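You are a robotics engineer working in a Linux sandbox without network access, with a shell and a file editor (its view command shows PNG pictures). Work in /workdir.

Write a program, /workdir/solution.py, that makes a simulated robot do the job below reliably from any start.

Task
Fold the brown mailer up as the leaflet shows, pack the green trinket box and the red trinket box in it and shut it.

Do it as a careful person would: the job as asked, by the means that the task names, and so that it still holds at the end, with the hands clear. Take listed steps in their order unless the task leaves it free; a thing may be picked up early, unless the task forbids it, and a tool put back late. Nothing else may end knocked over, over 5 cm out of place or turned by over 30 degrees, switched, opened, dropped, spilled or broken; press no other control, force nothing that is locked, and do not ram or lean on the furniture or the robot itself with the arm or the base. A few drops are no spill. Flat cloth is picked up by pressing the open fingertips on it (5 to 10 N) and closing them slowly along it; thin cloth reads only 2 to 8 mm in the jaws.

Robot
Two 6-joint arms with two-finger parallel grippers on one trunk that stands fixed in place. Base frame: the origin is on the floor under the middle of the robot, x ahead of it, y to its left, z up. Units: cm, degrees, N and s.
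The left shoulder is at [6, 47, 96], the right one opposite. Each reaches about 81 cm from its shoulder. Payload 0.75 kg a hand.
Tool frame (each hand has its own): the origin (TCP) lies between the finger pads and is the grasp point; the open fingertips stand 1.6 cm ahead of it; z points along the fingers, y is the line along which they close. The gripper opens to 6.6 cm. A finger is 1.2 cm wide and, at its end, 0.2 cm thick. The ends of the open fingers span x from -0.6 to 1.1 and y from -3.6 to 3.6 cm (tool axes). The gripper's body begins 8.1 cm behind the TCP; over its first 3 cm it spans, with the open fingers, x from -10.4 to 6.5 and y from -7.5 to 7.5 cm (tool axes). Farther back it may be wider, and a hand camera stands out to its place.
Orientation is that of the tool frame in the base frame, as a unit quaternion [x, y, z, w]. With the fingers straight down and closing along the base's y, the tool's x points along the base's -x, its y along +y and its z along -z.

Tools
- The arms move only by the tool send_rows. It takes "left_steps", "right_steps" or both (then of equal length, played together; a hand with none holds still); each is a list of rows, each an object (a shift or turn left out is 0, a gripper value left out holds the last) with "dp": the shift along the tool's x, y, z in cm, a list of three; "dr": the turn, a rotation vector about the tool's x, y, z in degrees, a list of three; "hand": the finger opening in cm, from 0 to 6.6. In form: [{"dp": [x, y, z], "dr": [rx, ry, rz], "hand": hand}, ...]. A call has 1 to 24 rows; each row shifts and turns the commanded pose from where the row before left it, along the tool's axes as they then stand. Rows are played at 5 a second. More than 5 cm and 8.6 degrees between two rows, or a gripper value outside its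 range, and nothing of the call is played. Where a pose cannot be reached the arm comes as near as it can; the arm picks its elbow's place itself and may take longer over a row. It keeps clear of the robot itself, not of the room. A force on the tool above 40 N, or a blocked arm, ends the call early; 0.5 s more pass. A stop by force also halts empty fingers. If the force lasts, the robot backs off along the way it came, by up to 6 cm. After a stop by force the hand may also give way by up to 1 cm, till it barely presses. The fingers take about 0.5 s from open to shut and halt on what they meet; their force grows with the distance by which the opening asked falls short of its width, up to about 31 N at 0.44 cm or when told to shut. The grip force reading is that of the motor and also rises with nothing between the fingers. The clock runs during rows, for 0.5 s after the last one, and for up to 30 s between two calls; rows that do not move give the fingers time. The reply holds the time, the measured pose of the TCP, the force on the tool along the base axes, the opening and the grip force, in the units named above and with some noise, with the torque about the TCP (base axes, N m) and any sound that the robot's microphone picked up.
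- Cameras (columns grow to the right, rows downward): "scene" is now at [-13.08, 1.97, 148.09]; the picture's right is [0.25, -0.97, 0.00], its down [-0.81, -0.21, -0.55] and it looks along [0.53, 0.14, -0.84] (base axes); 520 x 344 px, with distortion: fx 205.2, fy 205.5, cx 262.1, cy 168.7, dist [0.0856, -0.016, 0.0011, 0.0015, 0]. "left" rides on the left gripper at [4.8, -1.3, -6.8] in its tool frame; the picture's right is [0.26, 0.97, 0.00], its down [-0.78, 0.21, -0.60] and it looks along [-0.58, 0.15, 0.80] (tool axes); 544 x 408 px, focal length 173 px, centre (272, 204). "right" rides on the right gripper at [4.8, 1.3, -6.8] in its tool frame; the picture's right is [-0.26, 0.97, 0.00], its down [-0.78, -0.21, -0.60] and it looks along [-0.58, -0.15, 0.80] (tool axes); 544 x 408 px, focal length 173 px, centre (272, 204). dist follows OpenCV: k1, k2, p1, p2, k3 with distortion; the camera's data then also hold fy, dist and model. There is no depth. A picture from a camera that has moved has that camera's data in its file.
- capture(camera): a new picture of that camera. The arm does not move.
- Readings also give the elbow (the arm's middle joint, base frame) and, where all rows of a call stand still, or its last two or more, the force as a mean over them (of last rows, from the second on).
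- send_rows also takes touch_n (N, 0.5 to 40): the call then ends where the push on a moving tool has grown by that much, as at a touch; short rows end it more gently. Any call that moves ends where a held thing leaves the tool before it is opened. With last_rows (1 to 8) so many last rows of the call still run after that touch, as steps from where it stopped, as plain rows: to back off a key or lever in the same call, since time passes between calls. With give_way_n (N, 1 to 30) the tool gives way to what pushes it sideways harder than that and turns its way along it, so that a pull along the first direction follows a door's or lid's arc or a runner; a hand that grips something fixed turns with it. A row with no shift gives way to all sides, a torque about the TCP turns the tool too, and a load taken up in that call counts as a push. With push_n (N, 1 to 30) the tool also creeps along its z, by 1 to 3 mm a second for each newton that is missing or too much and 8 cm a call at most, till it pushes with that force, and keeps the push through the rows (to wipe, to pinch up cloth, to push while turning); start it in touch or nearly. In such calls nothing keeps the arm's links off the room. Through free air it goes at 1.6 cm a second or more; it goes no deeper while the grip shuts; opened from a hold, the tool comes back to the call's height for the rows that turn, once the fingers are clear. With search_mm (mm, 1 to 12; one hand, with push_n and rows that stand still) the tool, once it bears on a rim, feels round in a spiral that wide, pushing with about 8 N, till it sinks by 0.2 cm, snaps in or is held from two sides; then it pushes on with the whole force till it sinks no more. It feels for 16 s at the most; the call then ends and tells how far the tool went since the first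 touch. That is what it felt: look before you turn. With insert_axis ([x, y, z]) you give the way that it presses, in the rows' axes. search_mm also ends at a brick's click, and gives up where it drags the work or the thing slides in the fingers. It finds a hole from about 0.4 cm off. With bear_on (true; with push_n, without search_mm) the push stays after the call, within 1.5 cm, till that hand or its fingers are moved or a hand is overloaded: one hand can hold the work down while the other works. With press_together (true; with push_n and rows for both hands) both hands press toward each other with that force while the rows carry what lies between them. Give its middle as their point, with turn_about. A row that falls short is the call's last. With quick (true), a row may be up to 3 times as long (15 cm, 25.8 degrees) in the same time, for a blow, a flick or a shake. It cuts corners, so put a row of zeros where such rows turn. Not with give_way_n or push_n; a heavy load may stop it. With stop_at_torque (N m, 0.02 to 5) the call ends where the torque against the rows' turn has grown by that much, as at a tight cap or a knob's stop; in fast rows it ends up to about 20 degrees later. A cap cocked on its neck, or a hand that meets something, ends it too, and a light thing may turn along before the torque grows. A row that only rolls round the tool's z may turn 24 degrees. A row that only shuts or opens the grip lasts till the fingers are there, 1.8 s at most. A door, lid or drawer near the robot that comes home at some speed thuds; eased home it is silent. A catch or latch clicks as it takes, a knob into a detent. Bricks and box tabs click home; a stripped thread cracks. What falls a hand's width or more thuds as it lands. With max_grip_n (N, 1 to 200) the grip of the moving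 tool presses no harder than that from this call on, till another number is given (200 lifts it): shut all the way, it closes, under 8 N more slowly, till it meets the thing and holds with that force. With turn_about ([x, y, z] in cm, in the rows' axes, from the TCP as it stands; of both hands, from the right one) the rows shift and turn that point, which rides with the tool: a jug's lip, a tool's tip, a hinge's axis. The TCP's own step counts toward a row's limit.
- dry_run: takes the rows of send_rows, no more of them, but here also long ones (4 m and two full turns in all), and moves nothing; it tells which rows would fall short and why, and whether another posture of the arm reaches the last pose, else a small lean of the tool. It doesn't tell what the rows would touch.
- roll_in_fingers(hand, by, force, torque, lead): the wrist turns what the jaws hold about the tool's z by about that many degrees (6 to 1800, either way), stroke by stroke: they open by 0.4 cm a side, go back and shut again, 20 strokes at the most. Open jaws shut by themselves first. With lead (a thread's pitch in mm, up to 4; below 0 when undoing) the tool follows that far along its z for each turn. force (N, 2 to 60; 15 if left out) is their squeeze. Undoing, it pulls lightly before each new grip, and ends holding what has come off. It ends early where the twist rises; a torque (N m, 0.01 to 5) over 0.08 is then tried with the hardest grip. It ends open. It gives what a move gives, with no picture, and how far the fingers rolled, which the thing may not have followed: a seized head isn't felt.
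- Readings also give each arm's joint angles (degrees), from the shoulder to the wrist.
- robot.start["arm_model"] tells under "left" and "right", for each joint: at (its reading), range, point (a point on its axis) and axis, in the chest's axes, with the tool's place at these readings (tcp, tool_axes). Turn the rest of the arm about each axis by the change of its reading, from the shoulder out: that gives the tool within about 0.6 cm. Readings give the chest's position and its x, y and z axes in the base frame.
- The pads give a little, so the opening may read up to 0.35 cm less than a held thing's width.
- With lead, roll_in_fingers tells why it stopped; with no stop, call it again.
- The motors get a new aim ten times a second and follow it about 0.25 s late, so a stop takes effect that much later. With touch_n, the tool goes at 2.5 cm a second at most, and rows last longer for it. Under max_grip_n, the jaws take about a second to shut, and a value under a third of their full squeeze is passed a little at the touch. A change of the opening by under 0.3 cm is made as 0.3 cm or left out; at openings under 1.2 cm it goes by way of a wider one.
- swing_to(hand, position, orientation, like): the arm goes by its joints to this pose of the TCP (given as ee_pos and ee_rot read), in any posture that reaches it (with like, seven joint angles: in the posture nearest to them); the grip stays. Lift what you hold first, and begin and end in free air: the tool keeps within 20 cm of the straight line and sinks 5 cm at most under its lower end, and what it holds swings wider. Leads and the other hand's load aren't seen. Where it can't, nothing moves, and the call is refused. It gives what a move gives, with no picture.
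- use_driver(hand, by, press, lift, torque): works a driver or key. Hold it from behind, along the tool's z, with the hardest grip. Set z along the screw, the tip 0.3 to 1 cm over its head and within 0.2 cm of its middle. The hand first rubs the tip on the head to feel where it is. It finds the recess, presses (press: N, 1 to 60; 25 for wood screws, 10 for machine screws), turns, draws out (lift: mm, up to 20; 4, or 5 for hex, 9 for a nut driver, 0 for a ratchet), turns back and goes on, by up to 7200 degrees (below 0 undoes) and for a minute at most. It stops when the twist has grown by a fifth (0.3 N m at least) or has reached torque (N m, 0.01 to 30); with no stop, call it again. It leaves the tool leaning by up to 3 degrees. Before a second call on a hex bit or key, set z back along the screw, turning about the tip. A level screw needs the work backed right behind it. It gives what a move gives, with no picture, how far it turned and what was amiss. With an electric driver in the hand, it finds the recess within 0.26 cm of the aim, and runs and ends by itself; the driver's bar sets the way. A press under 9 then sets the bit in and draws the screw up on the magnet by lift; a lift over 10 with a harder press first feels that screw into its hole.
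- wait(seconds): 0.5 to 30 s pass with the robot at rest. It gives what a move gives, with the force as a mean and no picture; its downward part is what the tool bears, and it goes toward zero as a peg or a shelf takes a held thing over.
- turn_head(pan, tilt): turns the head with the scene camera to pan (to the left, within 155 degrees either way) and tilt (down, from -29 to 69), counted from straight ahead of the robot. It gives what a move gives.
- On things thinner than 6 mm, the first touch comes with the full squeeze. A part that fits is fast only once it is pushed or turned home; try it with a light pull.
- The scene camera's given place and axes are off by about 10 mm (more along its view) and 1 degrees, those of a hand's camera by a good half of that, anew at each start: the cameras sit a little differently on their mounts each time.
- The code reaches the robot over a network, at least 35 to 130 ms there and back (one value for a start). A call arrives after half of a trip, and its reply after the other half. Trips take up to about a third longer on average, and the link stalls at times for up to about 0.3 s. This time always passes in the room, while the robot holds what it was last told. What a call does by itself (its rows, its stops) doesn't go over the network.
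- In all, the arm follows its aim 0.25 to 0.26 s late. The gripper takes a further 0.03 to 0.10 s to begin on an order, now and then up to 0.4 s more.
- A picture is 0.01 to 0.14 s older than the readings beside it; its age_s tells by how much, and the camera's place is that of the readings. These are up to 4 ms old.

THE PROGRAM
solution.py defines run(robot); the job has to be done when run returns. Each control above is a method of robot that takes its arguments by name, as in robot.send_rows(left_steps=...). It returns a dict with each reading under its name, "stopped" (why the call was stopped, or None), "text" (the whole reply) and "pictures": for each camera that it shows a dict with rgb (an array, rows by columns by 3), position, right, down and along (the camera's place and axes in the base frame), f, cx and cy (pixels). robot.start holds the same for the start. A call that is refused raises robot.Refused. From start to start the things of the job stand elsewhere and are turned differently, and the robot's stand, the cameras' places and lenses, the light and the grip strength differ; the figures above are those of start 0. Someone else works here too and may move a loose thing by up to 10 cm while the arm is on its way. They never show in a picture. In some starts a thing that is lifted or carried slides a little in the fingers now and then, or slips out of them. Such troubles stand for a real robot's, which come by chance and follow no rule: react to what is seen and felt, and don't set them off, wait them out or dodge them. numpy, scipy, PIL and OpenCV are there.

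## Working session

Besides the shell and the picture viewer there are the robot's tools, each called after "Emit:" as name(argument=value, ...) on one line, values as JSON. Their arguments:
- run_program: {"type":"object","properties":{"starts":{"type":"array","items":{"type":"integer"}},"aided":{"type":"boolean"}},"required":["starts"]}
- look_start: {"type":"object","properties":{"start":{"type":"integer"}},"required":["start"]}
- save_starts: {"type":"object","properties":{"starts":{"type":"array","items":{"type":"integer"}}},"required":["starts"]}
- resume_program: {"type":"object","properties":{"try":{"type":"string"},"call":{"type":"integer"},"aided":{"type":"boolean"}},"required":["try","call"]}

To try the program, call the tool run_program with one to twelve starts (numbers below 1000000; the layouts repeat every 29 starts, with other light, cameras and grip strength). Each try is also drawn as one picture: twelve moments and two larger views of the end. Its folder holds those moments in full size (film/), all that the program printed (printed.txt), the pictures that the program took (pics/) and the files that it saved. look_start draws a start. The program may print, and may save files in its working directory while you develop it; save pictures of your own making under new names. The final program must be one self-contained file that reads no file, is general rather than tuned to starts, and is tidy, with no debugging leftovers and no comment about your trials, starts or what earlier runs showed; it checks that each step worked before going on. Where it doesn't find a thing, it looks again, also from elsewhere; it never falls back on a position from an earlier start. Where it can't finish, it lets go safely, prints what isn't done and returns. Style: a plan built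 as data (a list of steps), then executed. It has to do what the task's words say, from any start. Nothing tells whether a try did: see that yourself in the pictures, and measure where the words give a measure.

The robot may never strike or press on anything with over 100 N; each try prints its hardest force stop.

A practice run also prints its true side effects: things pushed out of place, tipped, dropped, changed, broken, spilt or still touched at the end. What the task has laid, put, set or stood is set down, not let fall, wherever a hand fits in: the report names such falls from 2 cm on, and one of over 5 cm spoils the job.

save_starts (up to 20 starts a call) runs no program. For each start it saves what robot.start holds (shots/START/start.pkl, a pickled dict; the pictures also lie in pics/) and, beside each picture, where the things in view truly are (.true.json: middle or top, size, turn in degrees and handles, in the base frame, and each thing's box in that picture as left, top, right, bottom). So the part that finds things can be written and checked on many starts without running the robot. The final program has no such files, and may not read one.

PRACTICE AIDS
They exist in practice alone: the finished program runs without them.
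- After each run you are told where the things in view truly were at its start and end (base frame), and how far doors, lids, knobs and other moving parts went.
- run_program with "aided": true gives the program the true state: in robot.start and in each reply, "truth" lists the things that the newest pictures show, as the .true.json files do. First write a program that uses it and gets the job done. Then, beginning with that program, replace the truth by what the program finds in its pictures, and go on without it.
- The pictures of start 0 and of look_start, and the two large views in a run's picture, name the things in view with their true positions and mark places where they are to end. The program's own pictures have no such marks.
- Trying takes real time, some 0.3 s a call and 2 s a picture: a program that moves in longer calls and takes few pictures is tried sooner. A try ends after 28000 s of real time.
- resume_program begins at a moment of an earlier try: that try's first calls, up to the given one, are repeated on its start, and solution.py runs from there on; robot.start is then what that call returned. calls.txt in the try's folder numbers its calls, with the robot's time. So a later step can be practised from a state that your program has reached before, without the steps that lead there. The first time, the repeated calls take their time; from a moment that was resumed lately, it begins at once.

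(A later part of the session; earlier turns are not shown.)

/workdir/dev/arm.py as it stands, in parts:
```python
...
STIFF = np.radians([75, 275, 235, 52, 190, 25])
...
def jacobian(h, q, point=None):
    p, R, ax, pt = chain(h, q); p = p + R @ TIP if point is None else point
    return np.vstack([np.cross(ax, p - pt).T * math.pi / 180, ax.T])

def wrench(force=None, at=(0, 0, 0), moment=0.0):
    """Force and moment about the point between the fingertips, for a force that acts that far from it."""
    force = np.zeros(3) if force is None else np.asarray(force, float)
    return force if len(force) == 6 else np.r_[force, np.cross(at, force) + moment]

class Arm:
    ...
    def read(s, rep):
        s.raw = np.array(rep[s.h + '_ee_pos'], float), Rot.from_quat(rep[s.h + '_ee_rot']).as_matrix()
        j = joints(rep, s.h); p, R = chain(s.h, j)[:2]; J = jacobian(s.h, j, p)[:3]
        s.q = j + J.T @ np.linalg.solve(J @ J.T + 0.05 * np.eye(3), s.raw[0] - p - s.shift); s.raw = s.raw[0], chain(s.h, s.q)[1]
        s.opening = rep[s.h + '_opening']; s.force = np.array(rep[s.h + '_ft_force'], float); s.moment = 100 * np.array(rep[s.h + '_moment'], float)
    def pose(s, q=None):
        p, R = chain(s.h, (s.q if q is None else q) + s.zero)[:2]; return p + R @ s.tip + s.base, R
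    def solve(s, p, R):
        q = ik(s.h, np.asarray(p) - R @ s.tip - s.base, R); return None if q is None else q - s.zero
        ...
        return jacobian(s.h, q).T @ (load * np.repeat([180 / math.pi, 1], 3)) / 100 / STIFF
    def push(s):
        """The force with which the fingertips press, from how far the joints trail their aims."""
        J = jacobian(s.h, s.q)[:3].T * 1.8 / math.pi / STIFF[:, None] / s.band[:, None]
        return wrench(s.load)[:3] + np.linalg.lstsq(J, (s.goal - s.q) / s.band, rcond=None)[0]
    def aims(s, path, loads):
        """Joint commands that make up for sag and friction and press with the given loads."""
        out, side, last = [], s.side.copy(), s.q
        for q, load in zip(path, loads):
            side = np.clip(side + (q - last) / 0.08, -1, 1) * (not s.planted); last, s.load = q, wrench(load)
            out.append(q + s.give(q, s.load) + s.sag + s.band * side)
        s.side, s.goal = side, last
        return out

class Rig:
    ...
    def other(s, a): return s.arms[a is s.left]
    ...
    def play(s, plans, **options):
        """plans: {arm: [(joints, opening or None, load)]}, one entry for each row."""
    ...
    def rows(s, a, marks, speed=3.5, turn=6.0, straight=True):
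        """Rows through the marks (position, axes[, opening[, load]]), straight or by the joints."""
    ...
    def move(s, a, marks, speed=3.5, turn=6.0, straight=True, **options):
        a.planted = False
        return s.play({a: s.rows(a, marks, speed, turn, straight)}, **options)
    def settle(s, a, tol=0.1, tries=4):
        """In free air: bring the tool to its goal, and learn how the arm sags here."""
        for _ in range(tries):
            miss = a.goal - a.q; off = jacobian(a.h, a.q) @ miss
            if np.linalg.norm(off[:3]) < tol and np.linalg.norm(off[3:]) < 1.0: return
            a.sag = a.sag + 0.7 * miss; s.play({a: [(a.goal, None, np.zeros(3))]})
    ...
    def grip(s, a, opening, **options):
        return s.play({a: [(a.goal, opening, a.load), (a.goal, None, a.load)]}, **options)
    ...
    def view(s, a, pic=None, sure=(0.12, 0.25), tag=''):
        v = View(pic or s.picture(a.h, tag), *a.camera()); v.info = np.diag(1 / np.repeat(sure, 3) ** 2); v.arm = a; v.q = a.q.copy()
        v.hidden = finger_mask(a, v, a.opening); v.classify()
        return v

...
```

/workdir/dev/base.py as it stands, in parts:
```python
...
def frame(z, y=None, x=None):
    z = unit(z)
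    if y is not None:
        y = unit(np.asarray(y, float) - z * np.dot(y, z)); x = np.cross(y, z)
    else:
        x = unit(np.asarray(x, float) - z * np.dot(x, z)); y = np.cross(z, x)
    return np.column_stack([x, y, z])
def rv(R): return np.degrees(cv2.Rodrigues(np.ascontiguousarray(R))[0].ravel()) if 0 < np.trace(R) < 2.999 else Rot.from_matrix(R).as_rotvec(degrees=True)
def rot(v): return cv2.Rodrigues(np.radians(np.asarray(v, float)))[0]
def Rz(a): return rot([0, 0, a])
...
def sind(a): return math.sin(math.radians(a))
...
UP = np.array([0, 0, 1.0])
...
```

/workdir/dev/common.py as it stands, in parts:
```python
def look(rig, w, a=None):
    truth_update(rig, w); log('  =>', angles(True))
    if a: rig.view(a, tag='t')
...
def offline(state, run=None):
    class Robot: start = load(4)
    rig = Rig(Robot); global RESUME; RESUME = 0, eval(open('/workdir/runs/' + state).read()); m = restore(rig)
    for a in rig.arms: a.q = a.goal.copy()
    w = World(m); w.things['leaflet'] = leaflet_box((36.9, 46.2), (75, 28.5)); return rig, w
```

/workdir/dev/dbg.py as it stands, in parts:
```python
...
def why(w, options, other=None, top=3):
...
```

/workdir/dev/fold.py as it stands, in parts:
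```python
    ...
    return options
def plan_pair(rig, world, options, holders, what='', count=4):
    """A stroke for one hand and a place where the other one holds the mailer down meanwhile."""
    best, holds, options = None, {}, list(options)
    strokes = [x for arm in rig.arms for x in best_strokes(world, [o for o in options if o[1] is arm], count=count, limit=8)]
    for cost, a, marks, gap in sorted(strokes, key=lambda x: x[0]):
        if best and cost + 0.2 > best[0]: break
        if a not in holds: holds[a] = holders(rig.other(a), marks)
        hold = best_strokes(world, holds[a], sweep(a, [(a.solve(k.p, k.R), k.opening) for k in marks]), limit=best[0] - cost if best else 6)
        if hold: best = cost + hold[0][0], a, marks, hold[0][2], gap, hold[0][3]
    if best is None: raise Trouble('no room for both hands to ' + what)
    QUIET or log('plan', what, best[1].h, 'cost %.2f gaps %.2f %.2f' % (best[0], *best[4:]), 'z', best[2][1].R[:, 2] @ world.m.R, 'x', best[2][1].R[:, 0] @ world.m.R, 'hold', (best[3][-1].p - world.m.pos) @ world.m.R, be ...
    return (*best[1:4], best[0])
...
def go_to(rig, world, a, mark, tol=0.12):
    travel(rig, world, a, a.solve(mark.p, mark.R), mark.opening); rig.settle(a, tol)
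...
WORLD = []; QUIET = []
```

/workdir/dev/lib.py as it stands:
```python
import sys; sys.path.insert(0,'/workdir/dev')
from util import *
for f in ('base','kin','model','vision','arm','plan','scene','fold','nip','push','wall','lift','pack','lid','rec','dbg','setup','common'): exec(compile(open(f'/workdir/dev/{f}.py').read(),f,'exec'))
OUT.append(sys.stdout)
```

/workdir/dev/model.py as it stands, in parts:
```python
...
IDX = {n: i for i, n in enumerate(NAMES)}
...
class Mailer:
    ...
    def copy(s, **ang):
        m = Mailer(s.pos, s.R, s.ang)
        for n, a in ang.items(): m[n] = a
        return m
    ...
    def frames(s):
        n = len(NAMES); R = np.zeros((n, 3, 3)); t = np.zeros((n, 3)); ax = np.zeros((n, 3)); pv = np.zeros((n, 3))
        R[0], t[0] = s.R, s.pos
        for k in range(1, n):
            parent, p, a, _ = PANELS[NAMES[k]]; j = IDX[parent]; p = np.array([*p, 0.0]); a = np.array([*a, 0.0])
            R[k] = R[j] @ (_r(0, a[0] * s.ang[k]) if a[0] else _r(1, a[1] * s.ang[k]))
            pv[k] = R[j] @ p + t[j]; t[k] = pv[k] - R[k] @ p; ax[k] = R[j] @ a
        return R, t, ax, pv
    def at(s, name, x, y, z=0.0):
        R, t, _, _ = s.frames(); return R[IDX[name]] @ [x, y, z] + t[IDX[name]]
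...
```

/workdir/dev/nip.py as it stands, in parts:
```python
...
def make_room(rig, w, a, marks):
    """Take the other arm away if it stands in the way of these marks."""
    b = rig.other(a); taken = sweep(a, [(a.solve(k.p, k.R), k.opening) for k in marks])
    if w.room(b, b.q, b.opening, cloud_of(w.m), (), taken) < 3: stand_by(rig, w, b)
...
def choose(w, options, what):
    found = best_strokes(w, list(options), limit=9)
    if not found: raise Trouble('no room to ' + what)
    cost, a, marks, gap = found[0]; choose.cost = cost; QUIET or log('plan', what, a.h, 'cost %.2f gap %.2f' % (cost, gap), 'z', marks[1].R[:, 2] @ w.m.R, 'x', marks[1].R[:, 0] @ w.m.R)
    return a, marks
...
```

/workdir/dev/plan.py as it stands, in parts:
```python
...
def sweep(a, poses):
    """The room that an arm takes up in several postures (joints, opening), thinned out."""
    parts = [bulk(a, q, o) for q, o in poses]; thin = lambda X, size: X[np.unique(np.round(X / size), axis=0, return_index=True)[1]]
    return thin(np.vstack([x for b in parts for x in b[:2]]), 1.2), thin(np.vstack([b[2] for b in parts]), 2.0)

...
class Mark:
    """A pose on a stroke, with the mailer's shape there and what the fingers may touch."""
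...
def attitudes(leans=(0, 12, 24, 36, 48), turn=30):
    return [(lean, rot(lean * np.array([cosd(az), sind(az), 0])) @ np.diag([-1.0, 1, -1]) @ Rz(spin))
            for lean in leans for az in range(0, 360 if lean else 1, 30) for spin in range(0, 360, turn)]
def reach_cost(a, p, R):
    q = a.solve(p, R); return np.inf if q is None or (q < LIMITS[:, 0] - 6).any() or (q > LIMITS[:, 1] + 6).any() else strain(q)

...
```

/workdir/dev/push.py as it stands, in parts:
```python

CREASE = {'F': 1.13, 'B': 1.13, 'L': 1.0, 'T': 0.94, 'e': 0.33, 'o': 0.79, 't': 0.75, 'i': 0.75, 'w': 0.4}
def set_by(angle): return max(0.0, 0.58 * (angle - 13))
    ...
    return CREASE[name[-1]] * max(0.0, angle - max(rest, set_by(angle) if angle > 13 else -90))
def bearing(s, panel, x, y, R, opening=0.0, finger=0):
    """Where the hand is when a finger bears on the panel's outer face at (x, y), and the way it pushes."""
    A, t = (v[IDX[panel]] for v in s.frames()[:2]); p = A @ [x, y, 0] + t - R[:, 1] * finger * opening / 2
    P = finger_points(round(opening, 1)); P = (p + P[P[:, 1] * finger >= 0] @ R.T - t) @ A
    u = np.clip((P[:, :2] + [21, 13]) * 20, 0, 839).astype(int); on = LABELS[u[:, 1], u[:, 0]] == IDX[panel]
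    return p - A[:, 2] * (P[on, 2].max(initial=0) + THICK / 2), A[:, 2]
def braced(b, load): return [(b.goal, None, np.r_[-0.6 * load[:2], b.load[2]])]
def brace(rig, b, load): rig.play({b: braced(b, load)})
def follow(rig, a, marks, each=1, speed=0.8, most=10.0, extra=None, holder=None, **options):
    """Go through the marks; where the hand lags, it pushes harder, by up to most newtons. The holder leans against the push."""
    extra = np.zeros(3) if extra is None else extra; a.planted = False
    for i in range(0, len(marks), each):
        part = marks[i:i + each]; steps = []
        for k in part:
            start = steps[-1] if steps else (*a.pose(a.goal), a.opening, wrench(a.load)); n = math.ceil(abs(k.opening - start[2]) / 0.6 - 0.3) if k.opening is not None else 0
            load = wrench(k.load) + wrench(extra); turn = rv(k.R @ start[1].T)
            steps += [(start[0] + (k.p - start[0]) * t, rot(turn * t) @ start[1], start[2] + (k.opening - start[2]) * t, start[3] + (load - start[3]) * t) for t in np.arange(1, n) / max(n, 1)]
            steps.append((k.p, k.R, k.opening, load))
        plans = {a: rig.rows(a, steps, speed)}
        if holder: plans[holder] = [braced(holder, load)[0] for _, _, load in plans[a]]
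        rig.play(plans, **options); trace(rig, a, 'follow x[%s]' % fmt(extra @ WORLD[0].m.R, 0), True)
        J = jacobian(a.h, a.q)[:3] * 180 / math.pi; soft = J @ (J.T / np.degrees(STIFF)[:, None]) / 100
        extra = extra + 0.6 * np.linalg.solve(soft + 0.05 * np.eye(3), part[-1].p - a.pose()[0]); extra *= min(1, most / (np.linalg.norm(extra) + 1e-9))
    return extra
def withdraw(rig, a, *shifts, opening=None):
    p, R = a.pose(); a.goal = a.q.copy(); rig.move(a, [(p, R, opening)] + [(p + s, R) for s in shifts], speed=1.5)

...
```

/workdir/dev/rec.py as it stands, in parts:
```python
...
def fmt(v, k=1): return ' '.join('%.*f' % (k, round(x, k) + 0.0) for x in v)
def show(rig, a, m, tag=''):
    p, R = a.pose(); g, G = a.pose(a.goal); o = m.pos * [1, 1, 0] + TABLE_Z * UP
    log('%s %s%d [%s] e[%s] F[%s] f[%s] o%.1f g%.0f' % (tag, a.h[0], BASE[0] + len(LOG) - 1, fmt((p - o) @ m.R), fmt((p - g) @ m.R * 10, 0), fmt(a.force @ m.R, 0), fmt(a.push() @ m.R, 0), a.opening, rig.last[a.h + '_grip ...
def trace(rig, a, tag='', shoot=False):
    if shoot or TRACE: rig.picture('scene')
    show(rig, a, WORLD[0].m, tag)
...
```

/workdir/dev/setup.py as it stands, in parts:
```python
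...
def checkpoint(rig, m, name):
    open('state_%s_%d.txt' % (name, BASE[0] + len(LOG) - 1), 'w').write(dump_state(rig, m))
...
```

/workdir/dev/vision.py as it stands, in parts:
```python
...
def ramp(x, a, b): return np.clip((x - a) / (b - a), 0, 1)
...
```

```bash
cd /workdir
python3 - <<'E'
s=open('/workdir/dev/rec.py').read()
s=s.replace(" f[%s] o"," o").replace(" fmt(a.push() @ m.R, 0),","")
open('/workdir/dev/rec.py','w').write(s)
s=open('/workdir/dev/arm.py').read()
a=s.index("    def push(s):"); b=s.index("    def aims(s, path"); s=s[:a]+s[b:]
open('/workdir/dev/arm.py','w').write(s)
s=open('/workdir/dev/push.py').read()
a=s.index("CREASE ="); b=s.index("def bearing")
s=s[:a]+'''CREASE = {'F': 16.1, 'B': 16.1, 'L': 14.4, 'T': 13.4, 'e': 4.8, 'o': 11.3, 't': 10.7, 'i': 10.7, 'w': 10.1}
def set_by(angle): return max(0.0, 0.58 * (angle - 13))
def moment(name, angle, rest):
    """What it takes (N cm) to bend a crease to that angle from where it rests."""
    peak = 15 + max(rest, 0) / 0.58
    return CREASE[name[-1]] * (1.4 + 0.002 * angle) * min(1.0, max(0.0, angle - rest) / (peak - rest))
'''+s[b:]
a=s.index("def follow"); b=s.index("def withdraw")
s=s[:a]+'''def between(a, marks):
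    """Steps through the marks, with the jaws moving a little at a time."""
    steps = []
    for k in marks:
        p, R, opening, load = steps[-1] if steps else (*a.pose(a.goal), a.opening, wrench(a.load)); turn = rv(k.R @ R.T)
        n = 0 if k.opening is None else math.ceil(abs(k.opening - opening) / 0.6 - 0.3)
        steps += [(p + (k.p - p) * t, rot(turn * t) @ R, opening + (k.opening - opening) * t, load + (wrench(k.load) - load) * t) for t in np.arange(1, n) / max(n, 1)]
        steps.append((k.p, k.R, k.opening, wrench(k.load)))
    return steps
def stretched(rows, n): return [rows[i * len(rows) // n] for i in range(n)]
def follow(rig, a, marks, each=1, speed=0.8, most=10.0, extra=None, holder=None, beside=None, **options):
    """Go through the marks; where the hand lags, it pushes harder, by up to most newtons. The holder leans against the push."""
    extra = np.zeros(3) if extra is None else extra; a.planted = False
    for i in range(0, len(marks), each):
        part = marks[i:i + each]; plans = {a: rig.rows(a, between(a, [Mark(k.p, k.R, k.opening, k.m, load=wrench(k.load) + wrench(extra)) for k in part]), speed)}
        if beside: plans[holder] = stretched(rig.rows(holder, beside[i:i + each], speed / 3), len(plans[a]))
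        elif holder: plans[holder] = [braced(holder, load)[0] for _, _, load in plans[a]]
        rig.play(plans, **options); trace(rig, a, 'follow x[%s]' % fmt(extra @ WORLD[0].m.R, 0), True)
        J = jacobian(a.h, a.q)[:3] * 180 / math.pi; soft = J @ (J.T / np.degrees(STIFF)[:, None]) / 100
        extra = extra + 0.6 * np.linalg.solve(soft + 0.05 * np.eye(3), part[-1].p - a.pose()[0]); extra *= min(1, most / (np.linalg.norm(extra) + 1e-9))
    return extra
'''+s[b:]
s=s.replace("def stretched(rows, n): return [rows[i * len(rows) // n] for i in range(n)]","def stretched(rows, n): return [rows[((i + 1) * len(rows) - 1) // n] for i in range(n)]")
open('/workdir/dev/push.py','w').write(s)
s=open('/workdir/dev/lid.py').read()
s=s.replace("/ 3.8))","/ 3.4))")
s+='''
def tuck_options(rig, m, top=84):
    """The jaws take the tuck flap of the upright lid and bend it forward."""
    shapes = [m.copy(T=t, L=m['L'] - 3 * ramp(t, 0, 40)) for t in np.linspace(m['T'], top, 7)]
    def make(x, side, flip):
        marks = []
        for s in shapes:
            R = s.frames()[0][IDX['T']] @ rot([0, 0, side]) @ frame([0, -1, 0], y=[0, 0, flip]); p = s.at('T', x, 23.9); need = moment('T', s['T'], m['T'])
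            force = -6 * UP + m.R[:, 1] * 0.07 * need; twist = need - np.cross(p - s.at('T', x, 21.91), force) @ m.R[:, 0]
            marks.append(Mark(p, R, 0.3, s, ('T',), wrench(force, moment=twist * m.R[:, 0])))
        k = marks[0]; return [Mark(k.p - 5 * k.R[:, 2], k.R, 2.6, m), Mark(k.p, k.R, 2.6, m, ('T',))] + marks
    for a in rig.arms:
        for x in (0, 3, -3):
            for side in (0, 20, -20, 35, -35, 50, -50):
                for flip in (1, -1): yield 0.1 * abs(x) + (side / 50) ** 2, a, lambda v=(x, side, flip): make(*v)
def fold_tuck(rig, w):
    a, marks = choose(w, tuck_options(rig, w.m), 'fold T'); make_room(rig, w, a, marks)
    go_to(rig, w, a, marks[0]); rig.move(a, [marks[1]], speed=1.2); rig.settle(a); rig.grip(a, 0, max_grip_n=200); trace(rig, a, 'grip', True)
    for k in marks[2:]: k.opening = None
    follow(rig, a, marks[2:], most=2); back = [k for k in marks[-2:1:-1] if k.m['T'] > 35]
    rig.move(a, [(k.p, k.R, None, k.load * ramp(k.m['T'], 35, 90)) for k in back]); withdraw(rig, a, opening=2.6); rig.grip(a, 2.6); withdraw(rig, a, -5.5 * a.pose()[1][:, 2]); look(rig, w, a)

CLOSING = ((5, 48), (15, 54), (26, 52), (36, 52), (44, 66), (49, 80), (52, 93), (55, 104), (61, 111), (68, 112), (74, 111))
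def closing_shapes(m): return [m] + [m.copy(L=max(l, m['L']), T=max(t, m['T'])) for l, t in CLOSING]
def closing_forces(m, s, tip):
    """Forces of a finger on the tuck flap at tip and of one on the lid near its crease."""
    A, _, axes, pivots = s.frames(); share = ramp(s['T'], 52, 85) if s['L'] > 35 else 0; anchor = A[IDX['L']][:, 2] * (2 + 6 * share) * (s['L'] > 35)
    arms = np.array([np.cross(axes[IDX[n]], tip - pivots[IDX[n]]) for n in 'LT']); need = np.array([moment(n, s[n], m[n]) for n in 'LT']) - [1.8 * np.linalg.norm(anchor), 0]
    force = np.linalg.solve(arms.T @ arms + 0.3 * np.eye(3), arms.T @ need); along = A[IDX['L']][:, 1]
    return force, anchor + along * np.clip((force + anchor) @ m.R[:, 1] / max(0.3, sind(s['L'])), -0.4 * np.linalg.norm(anchor), 0.4 * np.linalg.norm(anchor))
def closing_options(rig, m):
    """One fingertip on the tuck flap steers both it and the lid till the flap is behind the front wall."""
    shapes = closing_shapes(m)
    def make(side, spin, first, last):
        marks = []
        for s in shapes:
            R = m.R @ rot([first + (last - first) * ramp(s['L'] + s['T'], 60, 170), 0, 0]) @ rot([0, side, 0]) @ frame(-UP, y=[1, 0, 0]) @ Rz(spin)
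            p = bearing(s, 'T', 0, 24.8, R)[0]; marks.append(Mark(p, R, 0, s, ('T', 'F') if s['L'] > 65 else ('T',), closing_forces(m, s, p)[0]))
        k = marks[0]; start = k.p - 0.7 * m.frames()[0][IDX['T']][:, 2]
        return [Mark(start - 3 * k.R[:, 2], k.R, 0, m), Mark(start, k.R, 0, m)] + marks
    for a in rig.arms:
        for side in (0, 15, -15, 28, -28, 40, -40):
            for spin in range(0, 360, 45):
                for first, last in ((0, 45), (0, 35), (10, 45)): yield (side / 45) ** 2 + (45 - last) / 30 + first / 30, a, lambda v=(side, spin, first, last): make(*v)
def anchor_options(b, m, marks):
    """The other hand's shut fingers bear on the lid near its crease, against that push."""
    later = [k for k in marks[2:] if k.m['L'] > 35]
    def make(x, R):
        out = [Mark(bearing(k.m, 'L', x, 12.75, R)[0], R, 0, k.m, ('L', 'B'), closing_forces(m, k.m, k.p)[1]) for k in later]; k = out[0]; start = k.p - 0.8 * k.m.frames()[0][IDX['L']][:, 2]
        return [Mark(start - 2.5 * R[:, 2], R, 0, k.m), Mark(start, R, 0, k.m)] + out
    for x in (0, 2, -2):
        for lean, R in attitudes((0, 14, 28, 42), 45):
            e = reach_cost(b, later[0].m.at('L', x, 12.75), R)
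            if e < 3 and R[:, 2] @ m.R[:, 1] < 0.15: yield 0.15 * abs(x) + (lean / 45) ** 2 + e, b, lambda x=x, R=R: make(x, R), e
def shut_lid(rig, w):
    m = w.m; a, marks, hold, _ = plan_pair(rig, w, closing_options(rig, m), lambda b, marks: list(anchor_options(b, m, marks)), 'shut the lid', first=6); b = rig.other(a); make_room(rig, w, a, marks)
    go_to(rig, w, a, marks[0]); rig.move(a, [marks[1]], speed=1.5); n = len(marks) - len(hold) + 2; extra = follow(rig, a, marks[2:n + 1], most=3)
    w.m = marks[n].m; go_to(rig, w, b, hold[0]); rig.move(b, [hold[1]], speed=1.5); rig.settle(b); rig.move(b, [hold[2]], speed=0.4); trace(rig, b, 'anchor', True); checkpoint(rig, m, 'anchor')
    follow(rig, a, marks[n + 1:], most=4, extra=extra, holder=b, beside=hold[3:]); trace(rig, b, 'anchor'); rig.view(a, tag='t'); checkpoint(rig, m, 'in')
    p, R = a.pose(); a.goal = a.q.copy(); away = -1.5 * m.R[:, 1] + 0.5 * UP
    rig.play({a: rig.rows(a, [(p + away, R), (p + away - 4 * R[:, 2], R)], 1.0), b: [(b.goal, None, -9 * UP)]}); trace(rig, a, 'away', True)
    s = m.copy(L=90, T=90); rig.move(b, [(bearing(s, 'L', 0, 12.75, hold[0].R)[0] * [0, 0, 1] + b.pose()[0] * [1, 1, 0], hold[0].R, None, -20 * UP)], speed=0.2); trace(rig, b, 'press', True)
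    withdraw(rig, b, 4 * UP); look(rig, w, a)
'''
open('/workdir/dev/lid.py','w').write(s)
s=open('/workdir/dev/fold.py').read()
s=s.replace("what='', count=4):","what='', count=4, first=0):").replace("sweep(a, [(a.solve(k.p, k.R), k.opening) for k in marks]), limit=best","sweep(a, [(a.solve(k.p, k.R), k.opening) for k in marks[first:]]), limit=best")
open('/workdir/dev/fold.py','w').write(s)
E
ls runs/046_start4/state*
cat > /tmp/t.py <<'E'
exec(open('/workdir/dev/lib.py').read())
import time
rig,w=offline(glob.glob('/workdir/runs/046_start4/state_rw*')[0][14:]); m=w.m; print(m)
t=time.time(); 
try: choose(w,tuck_options(rig,m),'T')
except Trouble as e: why(w,tuck_options(rig,m))
m['T']=38
try:
    a,marks,hold,_=plan_pair(rig, w, closing_options(rig, m), lambda b, marks: list(anchor_options(b, m, marks)), 'shut the lid', first=6)
    for k in marks[2:]+hold[2:]: print(k.m['L'],k.m['T'],fmt((k.p-m.pos)@m.R),fmt(k.load@m.R))
except Trouble as e: print(e); why(w,closing_options(rig,m))
print(time.time()-t)
E
python3 /tmp/t.py
```

```text
runs/046_start4/state_lw_873.txt
runs/046_start4/state_rw_919.txt
F=90 B=90 lbe=90 lo=90 lt=92 li=88 lw=89 rfe=90 rbe=90 ro=90 rt=89 ri=90 rw=89 | [35.01  4.37 74.14] -84.2
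plan T left cost 0.16 gap 1.00 z [ 0.34 -0.   -0.94] x [-0.94 -0.   -0.34]
plan shut the lid left cost 5.17 gaps -0.17 0.57 z [ 0.26  0.   -0.97] x [ 0. -1.  0.] hold [0.   4.04 6.28] [-0.61 -0.27 -0.74]
-0.1 38.0 0.0 4.3 18.9 0.0 0.0 0.0
5.0 48.0 0.0 2.7 18.4 0.0 -0.1 -2.1
15.0 54.0 0.0 0.2 17.3 0.0 -0.6 -2.5
26.0 52.0 0.0 -1.9 16.1 0.0 -0.4 -2.2
36.0 52.0 0.0 -3.7 14.6 0.0 0.4 -2.3
44.0 66.0 0.0 -4.8 12.5 0.0 3.5 -3.7
49.0 80.0 0.0 -5.2 11.0 0.0 6.3 -4.1
52.0 93.0 0.0 -5.1 9.9 0.0 6.4 -3.5
55.0 104.0 0.0 -4.9 9.1 0.0 6.5 -3.0
61.0 111.0 0.0 -4.9 7.8 0.0 6.7 -2.3
68.0 112.0 0.0 -5.1 6.5 0.0 7.0 -1.5
74.0 111.0 0.0 -5.3 5.4 0.0 7.1 -0.8
36.0 52.0 0.0 5.0 7.1 0.0 -1.1 -1.8
44.0 66.0 0.0 4.8 7.0 0.0 -3.5 -2.9
49.0 80.0 0.0 4.6 6.9 0.0 -6.3 -3.9
52.0 93.0 0.0 4.5 6.8 0.0 -6.4 -5.2
55.0 104.0 0.0 4.5 6.8 0.0 -6.5 -5.2
61.0 111.0 0.0 4.3 6.6 0.0 -6.7 -5.5
68.0 112.0 0.0 4.2 6.4 0.0 -6.0 -6.2
74.0 111.0 0.0 4.0 6.3 0.0 -5.3 -6.8
6.761239290237427
```

```bash
cd /workdir; ls dev; wc -l dev/*.py; cat dev/build.sh 2>/dev/null || cat build.sh
```

```text
arm.py
base.py
cal.pkl
common.py
dbg.py
e1.py
e10.py
e11.py
e12.py
e13.py
e14.py
e15.py
e16.py
e2.py
e3.py
e4.py
e5.py
e6.py
e7.py
e8.py
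e9.py
fitfinger.py
fold.py
kin.py
lib.py
lid.py
lift.py
model.py
mont.py
mounts.pkl
nip.py
outline.py
pack.py
plan.py
push.py
rec.py
scene.py
setup.py
t1.py
t2.py
t3.py
t4.py
t5.py
t6.py
t7.py
t8.py
t9.py
util.py
vision.py
wall.py
   197 dev/arm.py
    28 dev/base.py
    14 dev/common.py
    67 dev/dbg.py
    23 dev/e1.py
    37 dev/e10.py
    29 dev/e11.py
    17 dev/e12.py
     9 dev/e13.py
     7 dev/e14.py
     3 dev/e15.py
     7 dev/e16.py
    16 dev/e2.py
    28 dev/e3.py
    29 dev/e4.py
     7 dev/e5.py
    30 dev/e6.py
    33 dev/e7.py
    29 dev/e8.py
    36 dev/e9.py
    79 dev/fitfinger.py
    76 dev/fold.py
    25 dev/kin.py
     4 dev/lib.py
    96 dev/lid.py
    62 dev/lift.py
    77 dev/model.py
    15 dev/mont.py
    81 dev/nip.py
    46 dev/outline.py
    29 dev/pack.py
   131 dev/plan.py
    76 dev/push.py
    34 dev/rec.py
    23 dev/scene.py
    41 dev/setup.py
    15 dev/t1.py
    22 dev/t2.py
    24 dev/t3.py
    13 dev/t4.py
    10 dev/t5.py
     7 dev/t6.py
    11 dev/t7.py
    18 dev/t8.py
    31 dev/t9.py
    40 dev/util.py
    96 dev/vision.py
    82 dev/wall.py
  1910 total
#!/bin/bash
# usage: build.sh main.py [statefile]
cd /workdir/dev; cat base.py kin.py model.py vision.py arm.py plan.py scene.py fold.py nip.py push.py wall.py lift.py pack.py lid.py rec.py dbg.py setup.py common.py $EXTRA > ../solution.py
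if [ -n "$2" ]; then n=$(basename $2 .txt); echo "RESUME = (${n##*_}, $(cat ../$2))" >> ../solution.py; echo "resume at call ${n##*_}"; fi
cat $1 >> ../solution.py; python3 -m py_compile ../solution.py
```

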